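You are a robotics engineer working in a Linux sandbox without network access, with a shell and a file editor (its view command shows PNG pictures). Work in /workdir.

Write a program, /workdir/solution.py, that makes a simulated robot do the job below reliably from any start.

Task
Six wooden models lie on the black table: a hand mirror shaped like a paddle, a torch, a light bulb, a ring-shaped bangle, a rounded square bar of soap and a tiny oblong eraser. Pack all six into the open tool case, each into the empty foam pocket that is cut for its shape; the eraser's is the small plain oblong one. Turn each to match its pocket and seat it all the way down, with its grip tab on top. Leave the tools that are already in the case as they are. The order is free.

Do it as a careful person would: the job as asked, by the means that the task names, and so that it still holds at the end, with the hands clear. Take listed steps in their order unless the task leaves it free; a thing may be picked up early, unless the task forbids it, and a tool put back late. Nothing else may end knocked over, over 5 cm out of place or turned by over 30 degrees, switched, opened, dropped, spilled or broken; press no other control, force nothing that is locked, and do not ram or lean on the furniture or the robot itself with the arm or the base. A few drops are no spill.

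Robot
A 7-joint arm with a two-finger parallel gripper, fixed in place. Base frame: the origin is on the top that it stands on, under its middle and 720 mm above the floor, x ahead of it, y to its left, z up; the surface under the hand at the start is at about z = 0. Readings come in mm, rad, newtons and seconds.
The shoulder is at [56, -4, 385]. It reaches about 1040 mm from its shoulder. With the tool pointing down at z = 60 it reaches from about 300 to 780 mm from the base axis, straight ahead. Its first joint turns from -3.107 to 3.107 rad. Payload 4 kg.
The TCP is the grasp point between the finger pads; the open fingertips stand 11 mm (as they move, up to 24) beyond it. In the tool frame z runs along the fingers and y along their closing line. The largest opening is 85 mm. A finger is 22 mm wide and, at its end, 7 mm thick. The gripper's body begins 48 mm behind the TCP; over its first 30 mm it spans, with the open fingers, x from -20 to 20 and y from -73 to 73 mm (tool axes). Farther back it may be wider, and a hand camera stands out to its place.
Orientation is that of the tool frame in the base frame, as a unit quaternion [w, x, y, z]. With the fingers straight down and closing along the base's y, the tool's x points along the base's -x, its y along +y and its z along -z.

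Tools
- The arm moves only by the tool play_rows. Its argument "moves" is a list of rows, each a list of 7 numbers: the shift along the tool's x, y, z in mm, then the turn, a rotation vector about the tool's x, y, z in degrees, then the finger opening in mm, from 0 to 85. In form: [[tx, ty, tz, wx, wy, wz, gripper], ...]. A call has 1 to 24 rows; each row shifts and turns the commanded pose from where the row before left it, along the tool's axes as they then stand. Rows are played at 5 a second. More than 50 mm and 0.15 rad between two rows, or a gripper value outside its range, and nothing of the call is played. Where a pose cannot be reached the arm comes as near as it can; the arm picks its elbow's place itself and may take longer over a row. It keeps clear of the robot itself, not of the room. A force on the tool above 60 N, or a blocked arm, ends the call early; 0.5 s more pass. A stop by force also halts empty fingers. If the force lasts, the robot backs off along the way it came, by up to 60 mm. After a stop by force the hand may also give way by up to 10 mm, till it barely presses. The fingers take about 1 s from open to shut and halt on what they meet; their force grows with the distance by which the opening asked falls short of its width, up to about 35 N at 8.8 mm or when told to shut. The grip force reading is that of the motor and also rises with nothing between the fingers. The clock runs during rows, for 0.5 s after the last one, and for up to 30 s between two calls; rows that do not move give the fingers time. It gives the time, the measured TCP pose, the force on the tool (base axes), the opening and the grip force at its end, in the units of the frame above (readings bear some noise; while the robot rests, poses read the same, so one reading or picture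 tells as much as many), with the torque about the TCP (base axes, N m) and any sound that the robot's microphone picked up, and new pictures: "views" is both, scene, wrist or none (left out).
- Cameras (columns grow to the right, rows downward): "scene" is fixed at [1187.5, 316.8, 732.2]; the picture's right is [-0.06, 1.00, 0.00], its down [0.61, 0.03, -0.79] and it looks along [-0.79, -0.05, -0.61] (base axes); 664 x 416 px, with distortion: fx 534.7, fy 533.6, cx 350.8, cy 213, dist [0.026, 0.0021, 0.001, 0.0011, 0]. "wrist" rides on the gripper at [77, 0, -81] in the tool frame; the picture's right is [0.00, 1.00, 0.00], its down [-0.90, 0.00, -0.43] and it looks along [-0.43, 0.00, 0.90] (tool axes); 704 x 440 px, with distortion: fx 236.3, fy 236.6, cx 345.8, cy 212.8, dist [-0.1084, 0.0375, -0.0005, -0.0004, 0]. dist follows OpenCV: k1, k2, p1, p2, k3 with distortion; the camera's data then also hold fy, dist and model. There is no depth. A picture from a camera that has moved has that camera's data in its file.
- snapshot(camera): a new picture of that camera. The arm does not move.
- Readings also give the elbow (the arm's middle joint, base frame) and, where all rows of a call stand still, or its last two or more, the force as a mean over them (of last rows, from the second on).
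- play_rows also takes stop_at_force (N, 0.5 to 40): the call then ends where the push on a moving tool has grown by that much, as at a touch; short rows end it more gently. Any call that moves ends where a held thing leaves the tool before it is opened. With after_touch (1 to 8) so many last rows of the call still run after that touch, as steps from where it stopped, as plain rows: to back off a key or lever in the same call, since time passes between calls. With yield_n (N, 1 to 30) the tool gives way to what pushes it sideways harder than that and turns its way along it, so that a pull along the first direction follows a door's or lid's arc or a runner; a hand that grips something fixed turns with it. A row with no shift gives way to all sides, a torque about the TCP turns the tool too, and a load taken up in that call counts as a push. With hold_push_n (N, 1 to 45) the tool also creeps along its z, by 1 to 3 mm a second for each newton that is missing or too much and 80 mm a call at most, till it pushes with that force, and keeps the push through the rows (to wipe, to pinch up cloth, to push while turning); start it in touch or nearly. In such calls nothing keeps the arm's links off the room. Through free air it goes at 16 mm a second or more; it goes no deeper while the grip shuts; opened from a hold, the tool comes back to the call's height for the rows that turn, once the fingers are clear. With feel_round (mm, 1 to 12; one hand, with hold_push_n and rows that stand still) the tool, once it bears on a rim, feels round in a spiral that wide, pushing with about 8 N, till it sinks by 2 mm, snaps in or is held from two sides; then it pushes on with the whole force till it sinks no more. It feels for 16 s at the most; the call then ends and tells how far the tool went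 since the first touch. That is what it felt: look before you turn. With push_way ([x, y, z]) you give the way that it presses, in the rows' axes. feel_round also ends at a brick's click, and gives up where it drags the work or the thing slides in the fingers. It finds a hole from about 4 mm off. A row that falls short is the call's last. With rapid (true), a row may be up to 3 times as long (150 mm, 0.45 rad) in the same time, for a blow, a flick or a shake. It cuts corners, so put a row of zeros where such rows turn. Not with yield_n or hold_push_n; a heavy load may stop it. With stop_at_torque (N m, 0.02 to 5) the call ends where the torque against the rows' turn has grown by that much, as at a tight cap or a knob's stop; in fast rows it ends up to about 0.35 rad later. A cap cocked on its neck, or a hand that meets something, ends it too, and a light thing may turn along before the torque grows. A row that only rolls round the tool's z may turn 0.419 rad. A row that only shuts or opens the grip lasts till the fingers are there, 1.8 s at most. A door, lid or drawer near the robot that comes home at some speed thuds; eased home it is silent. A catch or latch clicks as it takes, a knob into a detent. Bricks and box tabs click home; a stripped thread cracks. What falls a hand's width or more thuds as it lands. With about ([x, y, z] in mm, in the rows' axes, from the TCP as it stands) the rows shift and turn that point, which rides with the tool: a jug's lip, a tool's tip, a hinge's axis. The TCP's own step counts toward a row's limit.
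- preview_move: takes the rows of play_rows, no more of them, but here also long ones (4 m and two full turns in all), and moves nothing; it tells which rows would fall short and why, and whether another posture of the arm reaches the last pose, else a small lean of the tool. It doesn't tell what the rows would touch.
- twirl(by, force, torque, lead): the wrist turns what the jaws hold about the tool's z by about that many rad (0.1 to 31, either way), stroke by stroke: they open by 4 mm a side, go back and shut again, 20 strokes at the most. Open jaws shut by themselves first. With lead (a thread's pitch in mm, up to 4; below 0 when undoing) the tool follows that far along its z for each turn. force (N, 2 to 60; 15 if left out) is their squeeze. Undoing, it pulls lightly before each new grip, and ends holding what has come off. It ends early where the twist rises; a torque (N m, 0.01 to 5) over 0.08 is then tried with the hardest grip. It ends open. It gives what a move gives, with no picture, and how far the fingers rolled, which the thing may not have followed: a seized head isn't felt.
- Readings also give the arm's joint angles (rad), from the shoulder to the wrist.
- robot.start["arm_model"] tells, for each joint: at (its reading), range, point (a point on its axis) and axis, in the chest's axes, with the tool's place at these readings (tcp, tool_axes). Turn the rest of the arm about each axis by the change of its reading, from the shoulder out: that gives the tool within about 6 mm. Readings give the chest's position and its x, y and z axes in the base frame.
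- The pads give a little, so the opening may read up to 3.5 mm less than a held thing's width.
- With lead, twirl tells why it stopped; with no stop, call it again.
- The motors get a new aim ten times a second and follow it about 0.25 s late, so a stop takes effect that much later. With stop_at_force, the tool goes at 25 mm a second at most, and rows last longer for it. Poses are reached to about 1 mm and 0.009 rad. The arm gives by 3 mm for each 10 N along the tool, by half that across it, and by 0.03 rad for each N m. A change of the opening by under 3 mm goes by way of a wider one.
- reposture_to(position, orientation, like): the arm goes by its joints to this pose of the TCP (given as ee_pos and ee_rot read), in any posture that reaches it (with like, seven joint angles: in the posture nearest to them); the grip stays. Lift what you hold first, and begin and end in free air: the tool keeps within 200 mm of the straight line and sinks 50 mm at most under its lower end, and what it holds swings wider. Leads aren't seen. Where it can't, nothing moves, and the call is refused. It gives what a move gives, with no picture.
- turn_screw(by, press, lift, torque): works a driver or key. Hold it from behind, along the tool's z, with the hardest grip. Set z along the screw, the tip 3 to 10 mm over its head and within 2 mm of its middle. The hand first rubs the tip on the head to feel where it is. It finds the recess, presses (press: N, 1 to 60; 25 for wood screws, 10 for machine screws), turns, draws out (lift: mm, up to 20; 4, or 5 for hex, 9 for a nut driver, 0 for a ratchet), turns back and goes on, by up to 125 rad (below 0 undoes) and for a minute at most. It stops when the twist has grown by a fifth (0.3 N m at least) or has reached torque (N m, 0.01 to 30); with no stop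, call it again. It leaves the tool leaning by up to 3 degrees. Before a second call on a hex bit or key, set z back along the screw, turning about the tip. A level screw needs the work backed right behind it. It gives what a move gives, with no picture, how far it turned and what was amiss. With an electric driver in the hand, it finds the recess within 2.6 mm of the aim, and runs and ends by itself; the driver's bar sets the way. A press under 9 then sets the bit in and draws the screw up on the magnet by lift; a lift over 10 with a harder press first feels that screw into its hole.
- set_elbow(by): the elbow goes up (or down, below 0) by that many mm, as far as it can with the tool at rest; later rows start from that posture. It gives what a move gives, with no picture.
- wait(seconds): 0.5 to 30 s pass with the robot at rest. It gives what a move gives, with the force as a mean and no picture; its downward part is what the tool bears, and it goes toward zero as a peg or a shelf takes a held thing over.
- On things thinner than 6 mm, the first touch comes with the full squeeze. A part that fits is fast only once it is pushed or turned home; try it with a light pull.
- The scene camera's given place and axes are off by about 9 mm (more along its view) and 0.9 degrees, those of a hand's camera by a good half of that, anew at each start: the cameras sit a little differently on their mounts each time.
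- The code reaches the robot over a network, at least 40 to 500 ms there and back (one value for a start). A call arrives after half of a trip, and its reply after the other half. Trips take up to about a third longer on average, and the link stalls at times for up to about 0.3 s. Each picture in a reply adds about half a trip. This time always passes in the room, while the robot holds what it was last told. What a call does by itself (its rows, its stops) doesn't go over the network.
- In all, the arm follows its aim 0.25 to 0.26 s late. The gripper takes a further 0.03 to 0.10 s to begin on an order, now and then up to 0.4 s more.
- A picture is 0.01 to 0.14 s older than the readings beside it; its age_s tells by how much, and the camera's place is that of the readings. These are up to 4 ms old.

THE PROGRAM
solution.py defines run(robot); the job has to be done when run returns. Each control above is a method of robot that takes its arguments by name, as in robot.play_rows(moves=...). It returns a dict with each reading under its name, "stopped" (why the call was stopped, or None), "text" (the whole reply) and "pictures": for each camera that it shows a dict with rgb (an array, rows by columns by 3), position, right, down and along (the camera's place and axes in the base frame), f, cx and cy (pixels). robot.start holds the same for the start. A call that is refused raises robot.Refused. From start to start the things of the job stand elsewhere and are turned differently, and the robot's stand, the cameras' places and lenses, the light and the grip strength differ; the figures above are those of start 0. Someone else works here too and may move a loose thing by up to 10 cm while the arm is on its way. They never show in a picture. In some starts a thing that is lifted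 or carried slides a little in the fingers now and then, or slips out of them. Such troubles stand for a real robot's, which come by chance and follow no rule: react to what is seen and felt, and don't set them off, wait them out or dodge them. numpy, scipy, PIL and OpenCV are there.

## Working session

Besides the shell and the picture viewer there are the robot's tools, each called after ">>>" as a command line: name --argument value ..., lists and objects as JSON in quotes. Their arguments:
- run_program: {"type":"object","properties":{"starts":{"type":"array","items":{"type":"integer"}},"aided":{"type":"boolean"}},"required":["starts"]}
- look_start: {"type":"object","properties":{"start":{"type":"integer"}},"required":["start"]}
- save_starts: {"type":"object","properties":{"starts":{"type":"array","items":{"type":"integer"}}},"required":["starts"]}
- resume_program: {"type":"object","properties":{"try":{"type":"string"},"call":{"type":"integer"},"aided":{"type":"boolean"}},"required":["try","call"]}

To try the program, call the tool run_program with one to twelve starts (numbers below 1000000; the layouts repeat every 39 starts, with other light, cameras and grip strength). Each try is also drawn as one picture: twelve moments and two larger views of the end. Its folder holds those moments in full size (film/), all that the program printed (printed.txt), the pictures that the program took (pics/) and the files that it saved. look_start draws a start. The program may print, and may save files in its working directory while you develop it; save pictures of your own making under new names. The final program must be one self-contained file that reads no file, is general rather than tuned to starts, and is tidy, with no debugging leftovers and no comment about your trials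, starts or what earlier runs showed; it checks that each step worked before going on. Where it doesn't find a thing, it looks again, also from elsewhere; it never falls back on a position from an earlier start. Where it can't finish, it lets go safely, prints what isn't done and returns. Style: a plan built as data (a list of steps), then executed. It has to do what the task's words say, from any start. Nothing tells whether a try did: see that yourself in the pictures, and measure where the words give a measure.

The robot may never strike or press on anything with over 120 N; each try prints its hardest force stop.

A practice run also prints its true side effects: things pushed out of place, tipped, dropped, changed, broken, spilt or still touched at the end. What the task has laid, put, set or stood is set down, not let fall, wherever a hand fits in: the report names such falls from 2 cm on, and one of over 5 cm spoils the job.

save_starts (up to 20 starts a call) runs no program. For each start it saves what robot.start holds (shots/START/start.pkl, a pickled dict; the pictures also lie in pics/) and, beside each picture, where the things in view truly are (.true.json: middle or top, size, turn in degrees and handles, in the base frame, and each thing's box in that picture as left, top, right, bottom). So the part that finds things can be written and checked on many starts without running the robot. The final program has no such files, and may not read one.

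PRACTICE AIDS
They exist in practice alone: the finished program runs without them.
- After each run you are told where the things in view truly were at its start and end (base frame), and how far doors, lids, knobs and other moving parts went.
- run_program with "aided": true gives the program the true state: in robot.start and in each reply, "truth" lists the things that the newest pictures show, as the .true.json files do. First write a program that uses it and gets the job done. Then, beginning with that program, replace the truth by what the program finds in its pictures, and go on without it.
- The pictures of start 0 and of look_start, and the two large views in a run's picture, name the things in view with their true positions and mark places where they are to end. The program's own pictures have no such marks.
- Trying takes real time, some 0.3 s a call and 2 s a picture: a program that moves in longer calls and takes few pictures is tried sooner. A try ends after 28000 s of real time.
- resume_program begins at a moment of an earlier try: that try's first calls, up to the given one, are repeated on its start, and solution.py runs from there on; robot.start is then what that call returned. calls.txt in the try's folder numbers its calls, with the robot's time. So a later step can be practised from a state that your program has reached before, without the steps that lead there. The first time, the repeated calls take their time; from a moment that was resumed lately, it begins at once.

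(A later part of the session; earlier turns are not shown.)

>>> run_program --starts '[3901,3902,3904,3905,3907,3908,3910,3911,3913,3914,3916,3917]'

```text
start 3901: the program ran to its end; ended at 886 s after 391 calls; force stops 0; side effects: none; picture: runs/036_start3901/film.png
truly, at the start (base frame, mm): wooden hand mirror middle [566.0, 466.0, 18.0], turned 152.0 degrees; mirror pocket top [494.0, 3.0, 189.0], turned 0.0 degrees; wooden bangle middle [32.0, 386.0, 16.0], turned -162.0 degrees; bangle pocket top [486.0, 98.0, 191.0], turned 60.0 degrees; wooden eraser middle [302.0, 728.0, 16.0], turned 77.0 degrees; eraser pocket top [404.0, 53.0, 193.0], turned -90.0 degrees; wooden soap bar middle [203.0, 743.0, 20.0], turned -119.0 degrees; soap pocket top [580.0, 99.0, 185.0], turned -90.0 degrees; wooden light bulb middle [219.0, 515.0, 38.0], turned 131.0 degrees; bulb pocket top [571.0, 179.0, 165.0], turned -128.0 degrees; wooden torch middle [407.0, 783.0, 29.0], turned 90.0 degrees; torch pocket top [642.0, 256.0, 173.0], turned 180.0 degrees; large wooden spanner middle [388.0, 182.0, 211.0], turned 1.0 degrees; wooden screwdriver middle [376.0, 255.0, 205.0], turned 180.0 degrees; tool case middle [513.0, 123.0, 135.0], turned -90.0 degrees; large wooden claw hammer middle [698.0, 89.0, 210.0], turned -90.0 degrees
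truly, at the end (base frame, mm): wooden hand mirror middle [494.0, 3.0, 207.0], turned 0.0 degrees; mirror pocket top [494.0, 3.0, 189.0], turned 0.0 degrees; wooden bangle middle [484.0, 99.0, 207.0], turned 60.0 degrees; bangle pocket top [486.0, 98.0, 191.0], turned 60.0 degrees; wooden eraser middle [404.0, 53.0, 208.0], turned -90.0 degrees; eraser pocket top [404.0, 53.0, 193.0], turned -90.0 degrees; wooden soap bar middle [579.0, 99.0, 204.0], turned -1.0 degrees; soap pocket top [580.0, 99.0, 185.0], turned -90.0 degrees; wooden light bulb middle [572.0, 177.0, 203.0], turned -129.0 degrees; bulb pocket top [571.0, 179.0, 165.0], turned -128.0 degrees; wooden torch middle [643.0, 254.0, 201.0], turned 180.0 degrees; torch pocket top [642.0, 256.0, 173.0], turned 180.0 degrees; wooden screwdriver middle [376.0, 255.0, 205.0], turned 180.0 degrees; large wooden spanner middle [388.0, 182.0, 211.0], turned 1.0 degrees; near case latch middle [333.0, 376.0, 168.0], turned to 176.0 degrees (shut 0.0, open 176.0); far case latch middle [693.0, 376.0, 168.0], turned to 176.0 degrees (shut 0.0, open 176.0)
truly, parts that move: near case latch turns from 0 (shut) to 176 (open) degrees: 176 at the start, 176 to 176 on the way, 176 at the end; far case latch turns from 0 (shut) to 176 (open) degrees: 176 at the start, 176 to 176 on the way, 176 at the end; near stay arm turns from -4 (shut) to 175 (open) degrees: -0 at the start, -0 to -0 on the way, -0 at the end
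pack the bulb: it is no longer where it was
pack the soap: it slipped out of the fingers
All six models are in their pockets.

start 3902: the program ran to its end; ended at 576 s after 266 calls; force stops 0; side effects: none; picture: runs/036_start3902/film.png
truly, at the start (base frame, mm): wooden hand mirror middle [421.0, 265.0, 18.0], turned 123.0 degrees; mirror pocket top [736.0, -37.0, 189.0], turned 45.0 degrees; wooden bangle middle [268.0, -137.0, 16.0], turned -39.0 degrees; bangle pocket top [664.0, 24.0, 191.0], turned 105.0 degrees; wooden eraser middle [33.0, 392.0, 16.0], turned -70.0 degrees; eraser pocket top [637.0, -65.0, 193.0], turned -45.0 degrees; wooden soap bar middle [123.0, 440.0, 20.0], turned 122.0 degrees; soap pocket top [729.0, 92.0, 185.0], turned -45.0 degrees; wooden light bulb middle [18.0, 259.0, 38.0], turned 162.0 degrees; wooden torch middle [296.0, 455.0, 29.0], turned 23.0 degrees; torch pocket top [662.0, 246.0, 173.0], turned -135.0 degrees; large wooden spanner middle [534.0, 14.0, 211.0], turned 46.0 degrees; wooden screwdriver middle [474.0, 57.0, 205.0], turned -135.0 degrees; near case latch middle [358.0, 112.0, 168.0], turned to 176.0 degrees (shut 0.0, open 176.0); wooden perfume bottle middle [573.0, -139.0, 209.0], turned 137.0 degrees; near stay arm middle [517.0, -252.0, 262.0], turned to -0.0 degrees (shut -4.0, open 175.0)
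truly, at the end (base frame, mm): wooden hand mirror middle [736.0, -37.0, 207.0], turned 45.0 degrees; mirror pocket top [736.0, -37.0, 189.0], turned 45.0 degrees; wooden bangle middle [664.0, 24.0, 207.0], turned 105.0 degrees; bangle pocket top [664.0, 24.0, 191.0], turned 105.0 degrees; wooden eraser middle [636.0, -67.0, 208.0], turned 135.0 degrees; eraser pocket top [637.0, -65.0, 193.0], turned -45.0 degrees; wooden soap bar middle [729.0, 92.0, 204.0], turned 135.0 degrees; soap pocket top [729.0, 92.0, 185.0], turned -45.0 degrees; wooden light bulb middle [667.0, 142.0, 203.0], turned -84.0 degrees; bulb pocket top [666.0, 142.0, 165.0], turned -83.0 degrees; wooden torch middle [662.0, 246.0, 201.0], turned -135.0 degrees; torch pocket top [662.0, 246.0, 173.0], turned -135.0 degrees; wooden screwdriver middle [474.0, 57.0, 205.0], turned -135.0 degrees; large wooden spanner middle [534.0, 14.0, 211.0], turned 46.0 degrees; near case latch middle [358.0, 112.0, 168.0], turned to 176.0 degrees (shut 0.0, open 176.0); far case latch middle [613.0, 367.0, 168.0], turned to 176.0 degrees (shut 0.0, open 176.0)
truly, parts that move: near case latch turns from 0 (shut) to 176 (open) degrees: 176 at the start, 176 to 176 on the way, 176 at the end; near stay arm turns from -4 (shut) to 175 (open) degrees: -0 at the start, -0 to -0 on the way, -0 at the end; near stay link turns from 0 (shut) to 178 (open) degrees: -0 at the start, -0 to -0 on the way, -0 at the end; far case latch turns from 0 (shut) to 176 (open) degrees: 176 at the start, 176 to 176 on the way, 176 at the end; tool case lid turns from 0 (shut) to 94 (open) degrees: 93.9 at the start, 93.9 to 93.9 on the way, 93.9 at the end; far stay arm turns from -4 (shut) to 175 (open) degrees: -0 at the start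, -0 to -0 on the way, -0 at the end
pack the eraser: it slipped out of the fingers
All six models are in their pockets.

start 3904: the program ran to its end; ended at 780 s after 327 calls; force stops 0; side effects: none; picture: runs/036_start3904/film.png
truly, at the start (base frame, mm): wooden hand mirror middle [161.0, 322.0, 18.0], turned -1.0 degrees; mirror pocket top [306.0, 747.0, 189.0], turned -180.0 degrees; wooden bangle middle [474.0, 173.0, 16.0], turned -38.0 degrees; bangle pocket top [314.0, 652.0, 191.0], turned -120.0 degrees; wooden eraser middle [604.0, -46.0, 16.0], turned -176.0 degrees; eraser pocket top [396.0, 697.0, 193.0], turned 90.0 degrees; wooden soap bar middle [350.0, -100.0, 20.0], turned -74.0 degrees; soap pocket top [220.0, 651.0, 185.0], turned 90.0 degrees; wooden light bulb middle [464.0, 326.0, 38.0], turned -176.0 degrees; bulb pocket top [229.0, 571.0, 165.0], turned 52.0 degrees; wooden torch middle [389.0, 32.0, 29.0], turned 6.0 degrees; torch pocket top [158.0, 494.0, 173.0], turned 0.0 degrees; wooden screwdriver middle [424.0, 495.0, 205.0], turned 0.0 degrees; near case latch middle [467.0, 374.0, 168.0], turned to 176.0 degrees (shut 0.0, open 176.0); far case latch middle [107.0, 374.0, 168.0], turned to 176.0 degrees (shut 0.0, open 176.0); large wooden spanner middle [412.0, 568.0, 211.0], turned -179.0 degrees
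truly, at the end (base frame, mm): wooden hand mirror middle [306.0, 747.0, 207.0], turned -180.0 degrees; mirror pocket top [306.0, 747.0, 189.0], turned -180.0 degrees; wooden bangle middle [315.0, 652.0, 207.0], turned -120.0 degrees; bangle pocket top [314.0, 652.0, 191.0], turned -120.0 degrees; wooden eraser middle [395.0, 696.0, 208.0], turned -90.0 degrees; eraser pocket top [396.0, 697.0, 193.0], turned 90.0 degrees; wooden soap bar middle [221.0, 651.0, 204.0], turned -180.0 degrees; soap pocket top [220.0, 651.0, 185.0], turned 90.0 degrees; wooden light bulb middle [228.0, 571.0, 203.0], turned 52.0 degrees; bulb pocket top [229.0, 571.0, 165.0], turned 52.0 degrees; wooden torch middle [159.0, 494.0, 201.0], turned 0.0 degrees; torch pocket top [158.0, 494.0, 173.0], turned 0.0 degrees; near case latch middle [467.0, 374.0, 168.0], turned to 176.0 degrees (shut 0.0, open 176.0); wooden screwdriver middle [424.0, 495.0, 205.0], turned 0.0 degrees; large wooden spanner middle [412.0, 568.0, 211.0], turned -179.0 degrees; far case latch middle [107.0, 374.0, 168.0], turned to 176.0 degrees (shut 0.0, open 176.0)
truly, parts that move: near case latch turns from 0 (shut) to 176 (open) degrees: 176 at the start, 176 to 176 on the way, 176 at the end; far case latch turns from 0 (shut) to 176 (open) degrees: 176 at the start, 176 to 176 on the way, 176 at the end; far stay arm turns from -4 (shut) to 175 (open) degrees: -0 at the start, -0 to -0 on the way, -0 at the end; near stay arm turns from -4 (shut) to 175 (open) degrees: -0 at the start, -0 to -0 on the way, -0 at the end
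pack the mirror: it slipped out of the fingers
All six models are in their pockets.

start 3905: the program ran to its end; ended at 2748 s after 1171 calls; force stops 0; side effects: none; picture: runs/036_start3905/film.png
truly, at the start (base frame, mm): wooden hand mirror middle [547.0, 228.0, 18.0], turned -125.0 degrees; mirror pocket top [877.0, -178.0, 189.0], turned 45.0 degrees; wooden bangle middle [363.0, -266.0, 16.0], turned -32.0 degrees; bangle pocket top [805.0, -117.0, 191.0], turned 105.0 degrees; wooden eraser middle [429.0, 57.0, 16.0], turned -88.0 degrees; eraser pocket top [778.0, -206.0, 193.0], turned -45.0 degrees; wooden soap bar middle [268.0, 306.0, 20.0], turned 131.0 degrees; soap pocket top [870.0, -49.0, 185.0], turned -45.0 degrees; wooden light bulb middle [302.0, -24.0, 38.0], turned -99.0 degrees; bulb pocket top [807.0, 1.0, 165.0], turned -83.0 degrees; wooden torch middle [371.0, 399.0, 29.0], turned 145.0 degrees; torch pocket top [803.0, 105.0, 173.0], turned -135.0 degrees; far case latch middle [755.0, 226.0, 168.0], turned to 176.0 degrees (shut 0.0, open 176.0); near case latch middle [500.0, -29.0, 168.0], turned to 176.0 degrees (shut 0.0, open 176.0); wooden screwdriver middle [616.0, -84.0, 205.0], turned -135.0 degrees
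truly, at the end (base frame, mm): wooden hand mirror middle [878.0, -178.0, 207.0], turned 45.0 degrees; mirror pocket top [877.0, -178.0, 189.0], turned 45.0 degrees; wooden bangle middle [805.0, -118.0, 207.0], turned 105.0 degrees; bangle pocket top [805.0, -117.0, 191.0], turned 105.0 degrees; wooden eraser middle [779.0, -207.0, 208.0], turned -45.0 degrees; eraser pocket top [778.0, -206.0, 193.0], turned -45.0 degrees; wooden soap bar middle [764.0, -23.0, 240.0], turned 170.0 degrees; soap pocket top [870.0, -49.0, 185.0], turned -45.0 degrees; wooden light bulb middle [800.0, -1.0, 200.0], turned -87.0 degrees; bulb pocket top [807.0, 1.0, 165.0], turned -83.0 degrees; wooden torch middle [804.0, 107.0, 201.0], turned -135.0 degrees; torch pocket top [803.0, 105.0, 173.0], turned -135.0 degrees; far case latch middle [755.0, 226.0, 168.0], turned to 176.0 degrees (shut 0.0, open 176.0); wooden screwdriver middle [616.0, -84.0, 205.0], turned -135.0 degrees; near case latch middle [500.0, -29.0, 168.0], turned to 176.0 degrees (shut 0.0, open 176.0); large wooden spanner middle [676.0, -127.0, 211.0], turned 46.0 degrees
truly, parts that move: far case latch turns from 0 (shut) to 176 (open) degrees: 176 at the start, 176 to 176 on the way, 176 at the end; near case latch turns from 0 (shut) to 176 (open) degrees: 176 at the start, 176 to 176 on the way, 176 at the end; near stay arm turns from -4 (shut) to 175 (open) degrees: -0 at the start, -0 to -0 on the way, -0 at the end; red sunglasses left temple turns from 88 (shut) to 0 (open) degrees: -0 at the start, -0 to -0 on the way, -0 at the end; red sunglasses right temple turns from 88 (shut) to 0 (open) degrees: 0 at the start, 0 to 0 on the way, 0 at the end; near stay link turns from 0 (shut) to 178 (open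) degrees: -0 at the start, -0 to -0 on the way, -0 at the end; tool case lid turns from 0 (shut) to 94 (open) degrees: 93.9 at the start, 93.9 to 93.9 on the way, 93.9 at the end; far stay link turns from 0 (shut) to 178 (open) degrees: -0 at the start, -0 to -0 on the way, -0 at the end
pack the mirror: it slipped out of the fingers
pack the mirror: it slipped out of the fingers
pack the mirror: it slipped out of the fingers
pack the mirror: it is no longer where it was
pack the mirror: it is nowhere to be seen
pack the soap: it slipped out of the fingers
pack the soap: it does not go all the way down
pack the soap: it does not go all the way down
pack the soap: it does not go all the way down
pack the soap: it slipped out of the fingers
pack the soap: it slipped out of the fingers
pack the soap: it slipped out of the fingers
pack the soap: it does not go all the way down
pack the soap: it slipped out of the fingers
pack the soap: it slipped out of the fingers
pack the soap: it is nowhere to be seen
pack the mirror: it is no longer where it was
pack the soap: it is nowhere to be seen
Not packed: soap.

start 3907: the program ran to its end; ended at 667 s after 274 calls; force stops 0; side effects: none; picture: runs/036_start3907/film.png
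truly, at the start (base frame, mm): wooden hand mirror middle [465.0, 390.0, 18.0], turned 120.0 degrees; mirror pocket top [494.0, -47.0, 189.0], turned 0.0 degrees; wooden bangle middle [30.0, 636.0, 16.0], turned -3.0 degrees; bangle pocket top [486.0, 48.0, 191.0], turned 60.0 degrees; wooden eraser middle [232.0, 597.0, 16.0], turned 115.0 degrees; eraser pocket top [404.0, 3.0, 193.0], turned -90.0 degrees; wooden soap bar middle [498.0, 712.0, 20.0], turned -173.0 degrees; soap pocket top [580.0, 49.0, 185.0], turned -90.0 degrees; wooden light bulb middle [218.0, 390.0, 38.0], turned -32.0 degrees; bulb pocket top [571.0, 129.0, 165.0], turned -128.0 degrees; wooden torch middle [435.0, 589.0, 29.0], turned -6.0 degrees; torch pocket top [642.0, 206.0, 173.0], turned 180.0 degrees; near case latch middle [333.0, 326.0, 168.0], turned to 176.0 degrees (shut 0.0, open 176.0)
truly, at the end (base frame, mm): wooden hand mirror middle [493.0, -46.0, 207.0], turned 0.0 degrees; mirror pocket top [494.0, -47.0, 189.0], turned 0.0 degrees; wooden bangle middle [485.0, 48.0, 207.0], turned 61.0 degrees; bangle pocket top [486.0, 48.0, 191.0], turned 60.0 degrees; wooden eraser middle [406.0, 3.0, 208.0], turned 90.0 degrees; eraser pocket top [404.0, 3.0, 193.0], turned -90.0 degrees; wooden soap bar middle [581.0, 48.0, 204.0], turned -180.0 degrees; soap pocket top [580.0, 49.0, 185.0], turned -90.0 degrees; wooden light bulb middle [573.0, 129.0, 203.0], turned -128.0 degrees; bulb pocket top [571.0, 129.0, 165.0], turned -128.0 degrees; wooden torch middle [642.0, 206.0, 201.0], turned 180.0 degrees; torch pocket top [642.0, 206.0, 173.0], turned 180.0 degrees; wooden screwdriver middle [376.0, 205.0, 205.0], turned 180.0 degrees; large wooden spanner middle [388.0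, 132.0, 211.0], turned 1.0 degrees; near case latch middle [333.0, 326.0, 168.0], turned to 176.0 degrees (shut 0.0, open 176.0); far case latch middle [693.0, 326.0, 168.0], turned to 176.0 degrees (shut 0.0, open 176.0)
truly, parts that move: near case latch turns from 0 (shut) to 176 (open) degrees: 176 at the start, 176 to 176 on the way, 176 at the end; far case latch turns from 0 (shut) to 176 (open) degrees: 176 at the start, 176 to 176 on the way, 176 at the end
pack the soap: it slipped out of the fingers
All six models are in their pockets.

start 3908: the program ran to its end; ended at 925 s after 367 calls; force stops 0; side effects: none; picture: runs/036_start3908/film.png
truly, at the start (base frame, mm): wooden hand mirror middle [659.0, 367.0, 18.0], turned -67.0 degrees; mirror pocket top [877.0, -179.0, 189.0], turned 45.0 degrees; wooden bangle middle [138.0, -269.0, 16.0], turned 46.0 degrees; bangle pocket top [805.0, -117.0, 191.0], turned 105.0 degrees; wooden eraser middle [235.0, 248.0, 16.0], turned -145.0 degrees; eraser pocket top [778.0, -207.0, 193.0], turned -45.0 degrees; wooden soap bar middle [346.0, -54.0, 20.0], turned -165.0 degrees; soap pocket top [870.0, -50.0, 185.0], turned -45.0 degrees; wooden light bulb middle [429.0, 2.0, 38.0], turned -45.0 degrees; bulb pocket top [807.0, 0.0, 165.0], turned -83.0 degrees; wooden torch middle [298.0, 477.0, 29.0], turned -92.0 degrees; torch pocket top [803.0, 104.0, 173.0], turned -135.0 degrees; near case latch middle [500.0, -29.0, 168.0], turned to 176.0 degrees (shut 0.0, open 176.0); wooden screwdriver middle [616.0, -84.0, 205.0], turned -135.0 degrees; large wooden spanner middle [676.0, -128.0, 211.0], turned 46.0 degrees; wooden perfume bottle middle [714.0, -281.0, 209.0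], turned 137.0 degrees
truly, at the end (base frame, mm): wooden hand mirror middle [877.0, -179.0, 207.0], turned 45.0 degrees; mirror pocket top [877.0, -179.0, 189.0], turned 45.0 degrees; wooden bangle middle [804.0, -117.0, 207.0], turned 105.0 degrees; bangle pocket top [805.0, -117.0, 191.0], turned 105.0 degrees; wooden eraser middle [778.0, -206.0, 208.0], turned 135.0 degrees; eraser pocket top [778.0, -207.0, 193.0], turned -45.0 degrees; wooden soap bar middle [870.0, -50.0, 204.0], turned -45.0 degrees; soap pocket top [870.0, -50.0, 185.0], turned -45.0 degrees; wooden light bulb middle [809.0, 0.0, 203.0], turned -83.0 degrees; bulb pocket top [807.0, 0.0, 165.0], turned -83.0 degrees; wooden torch middle [803.0, 105.0, 201.0], turned -135.0 degrees; torch pocket top [803.0, 104.0, 173.0], turned -135.0 degrees; wooden screwdriver middle [616.0, -84.0, 205.0], turned -135.0 degrees; near case latch middle [500.0, -29.0, 168.0], turned to 176.0 degrees (shut 0.0, open 176.0); far case latch middle [755.0, 226.0, 168.0], turned to 176.0 degrees (shut 0.0, open 176.0); large wooden spanner middle [676.0, -128.0, 211.0], turned 46.0 degrees
truly, parts that move: near case latch turns from 0 (shut) to 176 (open) degrees: 176 at the start, 176 to 176 on the way, 176 at the end; far case latch turns from 0 (shut) to 176 (open) degrees: 176 at the start, 176 to 176 on the way, 176 at the end; near stay arm turns from -4 (shut) to 175 (open) degrees: -0 at the start, -0 to -0 on the way, -0 at the end; red sunglasses left temple turns from 88 (shut) to 0 (open) degrees: -0 at the start, -0 to -0 on the way, -0 at the end; tool case lid turns from 0 (shut) to 94 (open) degrees: 93.9 at the start, 93.9 to 93.9 on the way, 93.9 at the end
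pack the bangle: it slipped out of the fingers
pack the eraser: it slipped out of the fingers
All six models are in their pockets.

start 3910: the program ran to its end; ended at 1674 s after 683 calls; force stops 0; side effects: none; picture: runs/036_start3910/film.png
truly, at the start (base frame, mm): wooden hand mirror middle [603.0, -687.0, 18.0], turned 9.0 degrees; mirror pocket top [53.0, -494.0, 189.0], turned -90.0 degrees; wooden bangle middle [502.0, 80.0, 16.0], turned 159.0 degrees; bangle pocket top [148.0, -486.0, 191.0], turned -30.0 degrees; wooden eraser middle [791.0, -351.0, 16.0], turned -80.0 degrees; eraser pocket top [103.0, -404.0, 193.0], turned 180.0 degrees; wooden soap bar middle [884.0, -303.0, 20.0], turned 30.0 degrees; soap pocket top [149.0, -580.0, 185.0], turned 180.0 degrees; wooden light bulb middle [542.0, -288.0, 38.0], turned -68.0 degrees; bulb pocket top [229.0, -571.0, 165.0], turned 142.0 degrees; wooden torch middle [825.0, -530.0, 29.0], turned 165.0 degrees; torch pocket top [305.0, -642.0, 173.0], turned 90.0 degrees; large wooden spanner middle [232.0, -388.0, 211.0], turned -89.0 degrees; wooden screwdriver middle [305.0, -376.0, 205.0], turned 90.0 degrees; wooden perfume bottle middle [96.0, -307.0, 209.0], turned 2.0 degrees; perfume bottle cap middle [59.0, -307.0, 197.0], turned 0.0 degrees
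truly, at the end (base frame, mm): wooden hand mirror middle [53.0, -494.0, 207.0], turned -90.0 degrees; mirror pocket top [53.0, -494.0, 189.0], turned -90.0 degrees; wooden bangle middle [148.0, -486.0, 207.0], turned -30.0 degrees; bangle pocket top [148.0, -486.0, 191.0], turned -30.0 degrees; wooden eraser middle [103.0, -405.0, 208.0], turned 0.0 degrees; eraser pocket top [103.0, -404.0, 193.0], turned 180.0 degrees; wooden soap bar middle [149.0, -581.0, 204.0], turned 90.0 degrees; soap pocket top [149.0, -580.0, 185.0], turned 180.0 degrees; wooden light bulb middle [228.0, -573.0, 203.0], turned 142.0 degrees; bulb pocket top [229.0, -571.0, 165.0], turned 142.0 degrees; wooden torch middle [306.0, -643.0, 201.0], turned 91.0 degrees; torch pocket top [305.0, -642.0, 173.0], turned 90.0 degrees; wooden screwdriver middle [305.0, -376.0, 205.0], turned 90.0 degrees; large wooden spanner middle [232.0, -388.0, 211.0], turned -89.0 degrees; near case latch middle [426.0, -333.0, 168.0], turned to 176.0 degrees (shut 0.0, open 176.0); far case latch middle [426.0, -693.0, 168.0], turned to 176.0 degrees (shut 0.0, open 176.0)
truly, parts that move: near case latch turns from 0 (shut) to 176 (open) degrees: 176 at the start, 176 to 176 on the way, 176 at the end; far case latch turns from 0 (shut) to 176 (open) degrees: 176 at the start, 176 to 176 on the way, 176 at the end; near stay arm turns from -4 (shut) to 175 (open) degrees: -0 at the start, -0 to -0 on the way, -0 at the end; near stay link turns from 0 (shut) to 178 (open) degrees: -0 at the start, -0 to -0 on the way, -0 at the end
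pack the bulb: it has been moved
pack the torch: it slipped out of the fingers
pack the torch: it slipped out of the fingers
pack the torch: it slipped out of the fingers
pack the soap: it slipped out of the fingers
pack the soap: it slipped out of the fingers
pack the soap: it is no longer where it was
pack the bangle: it slipped out of the fingers
pack the bangle: it slipped out of the fingers
pack the bangle: it slipped out of the fingers
All six models are in their pockets.

start 3911: the program ran to its end; ended at 681 s after 323 calls; force stops 0; side effects: none; picture: runs/036_start3911/film.png
truly, at the start (base frame, mm): wooden hand mirror middle [222.0, 315.0, 18.0], turned -43.0 degrees; mirror pocket top [306.0, 746.0, 189.0], turned 180.0 degrees; wooden bangle middle [798.0, 309.0, 16.0], turned -20.0 degrees; bangle pocket top [314.0, 652.0, 191.0], turned -120.0 degrees; wooden eraser middle [500.0, 338.0, 16.0], turned -91.0 degrees; eraser pocket top [396.0, 697.0, 193.0], turned 90.0 degrees; wooden soap bar middle [521.0, 134.0, 20.0], turned -87.0 degrees; soap pocket top [220.0, 651.0, 185.0], turned 90.0 degrees; wooden light bulb middle [564.0, 26.0, 38.0], turned -21.0 degrees; bulb pocket top [229.0, 571.0, 165.0], turned 52.0 degrees; wooden torch middle [384.0, -99.0, 29.0], turned -75.0 degrees; torch pocket top [158.0, 494.0, 173.0], turned 0.0 degrees; near case latch middle [467.0, 374.0, 168.0], turned to 176.0 degrees (shut 0.0, open 176.0); wooden screwdriver middle [424.0, 495.0, 205.0], turned 0.0 degrees; large wooden spanner middle [412.0, 568.0, 211.0], turned -179.0 degrees
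truly, at the end (base frame, mm): wooden hand mirror middle [306.0, 746.0, 207.0], turned -180.0 degrees; mirror pocket top [306.0, 746.0, 189.0], turned 180.0 degrees; wooden bangle middle [314.0, 652.0, 207.0], turned -121.0 degrees; bangle pocket top [314.0, 652.0, 191.0], turned -120.0 degrees; wooden eraser middle [396.0, 697.0, 208.0], turned -90.0 degrees; eraser pocket top [396.0, 697.0, 193.0], turned 90.0 degrees; wooden soap bar middle [219.0, 652.0, 204.0], turned 0.0 degrees; soap pocket top [220.0, 651.0, 185.0], turned 90.0 degrees; wooden light bulb middle [227.0, 572.0, 203.0], turned 52.0 degrees; bulb pocket top [229.0, 571.0, 165.0], turned 52.0 degrees; wooden torch middle [159.0, 494.0, 201.0], turned 0.0 degrees; torch pocket top [158.0, 494.0, 173.0], turned 0.0 degrees; wooden screwdriver middle [424.0, 495.0, 205.0], turned 0.0 degrees; large wooden spanner middle [412.0, 568.0, 211.0], turned -179.0 degrees; near case latch middle [467.0, 374.0, 168.0], turned to 176.0 degrees (shut 0.0, open 176.0); far case latch middle [107.0, 374.0, 168.0], turned to 176.0 degrees (shut 0.0, open 176.0)
truly, parts that move: near case latch turns from 0 (shut) to 176 (open) degrees: 176 at the start, 176 to 176 on the way, 176 at the end; far case latch turns from 0 (shut) to 176 (open) degrees: 176 at the start, 176 to 176 on the way, 176 at the end; far stay arm turns from -4 (shut) to 175 (open) degrees: -0 at the start, -0 to -0 on the way, -0 at the end; near stay arm turns from -4 (shut) to 175 (open) degrees: -0 at the start, -0 to -0 on the way, -0 at the end; tool case lid turns from 0 (shut) to 94 (open) degrees: 93.9 at the start, 93.9 to 93.9 on the way, 93.9 at the end; near stay link turns from 0 (shut) to 178 (open) degrees: -0 at the start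, -0 to -0 on the way, -0 at the end
pack the torch: it has been moved
All six models are in their pockets.

start 3913: the program ran to its end; ended at 703 s after 309 calls; force stops 0; side effects: none; picture: runs/036_start3913/film.png
truly, at the start (base frame, mm): wooden hand mirror middle [667.0, 348.0, 18.0], turned -45.0 degrees; mirror pocket top [494.0, -96.0, 189.0], turned 0.0 degrees; wooden bangle middle [18.0, 467.0, 16.0], turned 146.0 degrees; bangle pocket top [486.0, -2.0, 191.0], turned 60.0 degrees; wooden eraser middle [273.0, 470.0, 16.0], turned 164.0 degrees; eraser pocket top [404.0, -47.0, 193.0], turned -90.0 degrees; wooden soap bar middle [334.0, 609.0, 20.0], turned -89.0 degrees; soap pocket top [580.0, -1.0, 185.0], turned -90.0 degrees; wooden light bulb middle [292.0, 396.0, 38.0], turned 9.0 degrees; bulb pocket top [571.0, 79.0, 165.0], turned -128.0 degrees; wooden torch middle [677.0, 662.0, 29.0], turned -118.0 degrees; torch pocket top [642.0, 156.0, 173.0], turned 180.0 degrees; near case latch middle [333.0, 276.0, 168.0], turned to 176.0 degrees (shut 0.0, open 176.0); wooden screwdriver middle [376.0, 155.0, 205.0], turned 180.0 degrees; large wooden spanner middle [388.0, 82.0, 211.0], turned 1.0 degrees
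truly, at the end (base frame, mm): wooden hand mirror middle [494.0, -97.0, 207.0], turned 0.0 degrees; mirror pocket top [494.0, -96.0, 189.0], turned 0.0 degrees; wooden bangle middle [485.0, -2.0, 207.0], turned 60.0 degrees; bangle pocket top [486.0, -2.0, 191.0], turned 60.0 degrees; wooden eraser middle [404.0, -47.0, 208.0], turned 90.0 degrees; eraser pocket top [404.0, -47.0, 193.0], turned -90.0 degrees; wooden soap bar middle [579.0, 0.0, 204.0], turned 180.0 degrees; soap pocket top [580.0, -1.0, 185.0], turned -90.0 degrees; wooden light bulb middle [573.0, 79.0, 203.0], turned -128.0 degrees; bulb pocket top [571.0, 79.0, 165.0], turned -128.0 degrees; wooden torch middle [642.0, 157.0, 201.0], turned -180.0 degrees; torch pocket top [642.0, 156.0, 173.0], turned 180.0 degrees; wooden screwdriver middle [376.0, 155.0, 205.0], turned 180.0 degrees; large wooden spanner middle [388.0, 82.0, 211.0], turned 1.0 degrees; near case latch middle [333.0, 276.0, 168.0], turned to 176.0 degrees (shut 0.0, open 176.0); far case latch middle [693.0, 276.0, 168.0], turned to 176.0 degrees (shut 0.0, open 176.0)
truly, parts that move: near case latch turns from 0 (shut) to 176 (open) degrees: 176 at the start, 176 to 176 on the way, 176 at the end; far case latch turns from 0 (shut) to 176 (open) degrees: 176 at the start, 176 to 176 on the way, 176 at the end; tool case lid turns from 0 (shut) to 94 (open) degrees: 93.9 at the start, 93.9 to 93.9 on the way, 93.9 at the end; near stay link turns from 0 (shut) to 178 (open) degrees: -0 at the start, -0 to -0 on the way, -0 at the end; near stay arm turns from -4 (shut) to 175 (open) degrees: -0 at the start, -0 to -0 on the way, -0 at the end
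pack the soap: the fingers shut to 0 mm instead of 7 mm
pack the soap: it slipped out of the fingers
All six models are in their pockets.

start 3914: the program ran to its end; ended at 974 s after 378 calls; force stops 0; side effects: none; picture: runs/036_start3914/film.png
truly, at the start (base frame, mm): wooden hand mirror middle [489.0, 206.0, 18.0], turned -130.0 degrees; mirror pocket top [494.0, -247.0, 189.0], turned 0.0 degrees; wooden bangle middle [72.0, 267.0, 16.0], turned -72.0 degrees; bangle pocket top [486.0, -152.0, 191.0], turned 60.0 degrees; wooden eraser middle [202.0, 524.0, 16.0], turned -82.0 degrees; eraser pocket top [404.0, -197.0, 193.0], turned -90.0 degrees; wooden soap bar middle [258.0, 332.0, 20.0], turned -5.0 degrees; soap pocket top [580.0, -151.0, 185.0], turned -90.0 degrees; wooden light bulb middle [300.0, 197.0, 38.0], turned -52.0 degrees; bulb pocket top [571.0, -71.0, 165.0], turned -128.0 degrees; wooden torch middle [435.0, 510.0, 29.0], turned 166.0 degrees; torch pocket top [642.0, 6.0, 173.0], turned 180.0 degrees; near stay link middle [191.0, -366.0, 357.0], turned to -0.0 degrees (shut 0.0, open 178.0); near stay arm middle [188.0, -244.0, 262.0], turned to -0.0 degrees (shut -4.0, open 175.0); wooden perfume bottle middle [306.0, -204.0, 209.0], turned 92.0 degrees; perfume bottle cap middle [306.0, -241.0, 197.0], turned 90.0 degrees
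truly, at the end (base frame, mm): wooden hand mirror middle [495.0, -247.0, 207.0], turned 0.0 degrees; mirror pocket top [494.0, -247.0, 189.0], turned 0.0 degrees; wooden bangle middle [485.0, -151.0, 207.0], turned 61.0 degrees; bangle pocket top [486.0, -152.0, 191.0], turned 60.0 degrees; wooden eraser middle [401.0, -196.0, 208.0], turned -89.0 degrees; eraser pocket top [404.0, -197.0, 193.0], turned -90.0 degrees; wooden soap bar middle [579.0, -150.0, 204.0], turned -90.0 degrees; soap pocket top [580.0, -151.0, 185.0], turned -90.0 degrees; wooden light bulb middle [573.0, -72.0, 203.0], turned -128.0 degrees; bulb pocket top [571.0, -71.0, 165.0], turned -128.0 degrees; wooden torch middle [642.0, 6.0, 201.0], turned -180.0 degrees; torch pocket top [642.0, 6.0, 173.0], turned 180.0 degrees; wooden screwdriver middle [376.0, 5.0, 205.0], turned 180.0 degrees; large wooden spanner middle [388.0, -68.0, 211.0], turned 1.0 degrees; near case latch middle [333.0, 126.0, 168.0], turned to 176.0 degrees (shut 0.0, open 176.0); far case latch middle [693.0, 126.0, 168.0], turned to 176.0 degrees (shut 0.0, open 176.0)
truly, parts that move: near stay link turns from 0 (shut) to 178 (open) degrees: -0 at the start, -0 to -0 on the way, -0 at the end; near stay arm turns from -4 (shut) to 175 (open) degrees: -0 at the start, -0 to -0 on the way, -0 at the end; tool case lid turns from 0 (shut) to 94 (open) degrees: 93.9 at the start, 93.9 to 93.9 on the way, 93.9 at the end; far case latch turns from 0 (shut) to 176 (open) degrees: 176 at the start, 176 to 176 on the way, 176 at the end; near case latch turns from 0 (shut) to 176 (open) degrees: 176 at the start, 176 to 176 on the way, 176 at the end
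pack the torch: it slipped out of the fingers
pack the mirror: it has slid in the fingers
pack the mirror: it slipped out of the fingers
pack the eraser: the fingers shut to 0 mm instead of 5 mm
pack the eraser: it slipped out of the fingers
All six models are in their pockets.

start 3916: the program ran to its end; ended at 624 s after 279 calls; force stops 0; side effects: none; picture: runs/036_start3916/film.png
truly, at the start (base frame, mm): wooden hand mirror middle [708.0, 502.0, 18.0], turned 15.0 degrees; mirror pocket top [494.0, 4.0, 189.0], turned 0.0 degrees; wooden bangle middle [98.0, 375.0, 16.0], turned 66.0 degrees; bangle pocket top [486.0, 98.0, 191.0], turned 60.0 degrees; wooden eraser middle [189.0, 662.0, 16.0], turned -22.0 degrees; eraser pocket top [404.0, 53.0, 193.0], turned -90.0 degrees; wooden soap bar middle [246.0, 851.0, 20.0], turned 159.0 degrees; soap pocket top [580.0, 99.0, 185.0], turned -90.0 degrees; wooden light bulb middle [390.0, 523.0, 38.0], turned -32.0 degrees; wooden torch middle [623.0, 743.0, 29.0], turned -50.0 degrees; torch pocket top [642.0, 256.0, 173.0], turned 180.0 degrees; near case latch middle [333.0, 376.0, 168.0], turned to 176.0 degrees (shut 0.0, open 176.0); near stay arm middle [188.0, 6.0, 262.0], turned to -0.0 degrees (shut -4.0, open 175.0)
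truly, at the end (base frame, mm): wooden hand mirror middle [494.0, 4.0, 207.0], turned 0.0 degrees; mirror pocket top [494.0, 4.0, 189.0], turned 0.0 degrees; wooden bangle middle [486.0, 98.0, 207.0], turned 60.0 degrees; bangle pocket top [486.0, 98.0, 191.0], turned 60.0 degrees; wooden eraser middle [404.0, 53.0, 208.0], turned -90.0 degrees; eraser pocket top [404.0, 53.0, 193.0], turned -90.0 degrees; wooden soap bar middle [580.0, 100.0, 204.0], turned 0.0 degrees; soap pocket top [580.0, 99.0, 185.0], turned -90.0 degrees; wooden light bulb middle [572.0, 178.0, 203.0], turned -128.0 degrees; bulb pocket top [571.0, 179.0, 165.0], turned -128.0 degrees; wooden torch middle [642.0, 257.0, 201.0], turned 180.0 degrees; torch pocket top [642.0, 256.0, 173.0], turned 180.0 degrees; wooden screwdriver middle [376.0, 255.0, 205.0], turned 180.0 degrees; large wooden spanner middle [388.0, 182.0, 211.0], turned 1.0 degrees; near case latch middle [333.0, 376.0, 168.0], turned to 176.0 degrees (shut 0.0, open 176.0); far case latch middle [693.0, 376.0, 168.0], turned to 176.0 degrees (shut 0.0, open 176.0)
truly, parts that move: near case latch turns from 0 (shut) to 176 (open) degrees: 176 at the start, 176 to 176 on the way, 176 at the end; near stay arm turns from -4 (shut) to 175 (open) degrees: -0 at the start, -0 to -0 on the way, -0 at the end; far case latch turns from 0 (shut) to 176 (open) degrees: 176 at the start, 176 to 176 on the way, 176 at the end; red sunglasses left temple turns from 88 (shut) to 0 (open) degrees: -0 at the start, -0 to -0 on the way, -0 at the end; red sunglasses right temple turns from 88 (shut) to 0 (open) degrees: 0 at the start, 0 to 0 on the way, 0 at the end; far stay arm turns from -4 (shut) to 175 (open) degrees: -0 at the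 start, -0 to -0 on the way, -0 at the end
pack the eraser: it slipped out of the fingers
All six models are in their pockets.

start 3917: the program ran to its end; ended at 634 s after 240 calls; force stops 0; side effects: none; picture: runs/036_start3917/film.png
truly, at the start (base frame, mm): wooden hand mirror middle [468.0, 336.0, 18.0], turned 44.0 degrees; mirror pocket top [494.0, -97.0, 189.0], turned 0.0 degrees; wooden bangle middle [90.0, 441.0, 16.0], turned -122.0 degrees; bangle pocket top [486.0, -2.0, 191.0], turned 60.0 degrees; wooden eraser middle [178.0, 326.0, 16.0], turned -113.0 degrees; eraser pocket top [404.0, -47.0, 193.0], turned -90.0 degrees; wooden soap bar middle [265.0, 657.0, 20.0], turned -111.0 degrees; soap pocket top [580.0, -1.0, 185.0], turned -90.0 degrees; wooden light bulb middle [224.0, 442.0, 38.0], turned 103.0 degrees; bulb pocket top [571.0, 79.0, 165.0], turned -128.0 degrees; wooden torch middle [599.0, 703.0, 29.0], turned 178.0 degrees; torch pocket top [642.0, 156.0, 173.0], turned 180.0 degrees; large wooden spanner middle [388.0, 82.0, 211.0], turned 1.0 degrees; wooden perfume bottle middle [307.0, -54.0, 209.0], turned 92.0 degrees; tool case lid middle [513.0, -329.0, 477.0], turned to 93.9 degrees (shut 0.0, open 94.0); perfume bottle cap middle [307.0, -91.0, 197.0], turned 90.0 degrees
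truly, at the end (base frame, mm): wooden hand mirror middle [495.0, -97.0, 207.0], turned 0.0 degrees; mirror pocket top [494.0, -97.0, 189.0], turned 0.0 degrees; wooden bangle middle [486.0, -3.0, 207.0], turned 60.0 degrees; bangle pocket top [486.0, -2.0, 191.0], turned 60.0 degrees; wooden eraser middle [405.0, -46.0, 208.0], turned 90.0 degrees; eraser pocket top [404.0, -47.0, 193.0], turned -90.0 degrees; wooden soap bar middle [580.0, -1.0, 204.0], turned 90.0 degrees; soap pocket top [580.0, -1.0, 185.0], turned -90.0 degrees; wooden light bulb middle [573.0, 79.0, 203.0], turned -128.0 degrees; bulb pocket top [571.0, 79.0, 165.0], turned -128.0 degrees; wooden torch middle [643.0, 156.0, 201.0], turned 180.0 degrees; torch pocket top [642.0, 156.0, 173.0], turned 180.0 degrees; wooden screwdriver middle [376.0, 155.0, 205.0], turned 180.0 degrees; large wooden spanner middle [388.0, 82.0, 211.0], turned 1.0 degrees; near case latch middle [333.0, 276.0, 168.0], turned to 176.0 degrees (shut 0.0, open 176.0); far case latch middle [693.0, 276.0, 168.0], turned to 176.0 degrees (shut 0.0, open 176.0)
truly, parts that move: tool case lid turns from 0 (shut) to 94 (open) degrees: 93.9 at the start, 93.9 to 93.9 on the way, 93.9 at the end; near stay link turns from 0 (shut) to 178 (open) degrees: -0 at the start, -0 to -0 on the way, -0 at the end; far case latch turns from 0 (shut) to 176 (open) degrees: 176 at the start, 176 to 176 on the way, 176 at the end; near case latch turns from 0 (shut) to 176 (open) degrees: 176 at the start, 176 to 176 on the way, 176 at the end; red sunglasses right temple turns from 88 (shut) to 0 (open) degrees: 0 at the start, 0 to 0 on the way, 0 at the end
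All six models are in their pockets.
```

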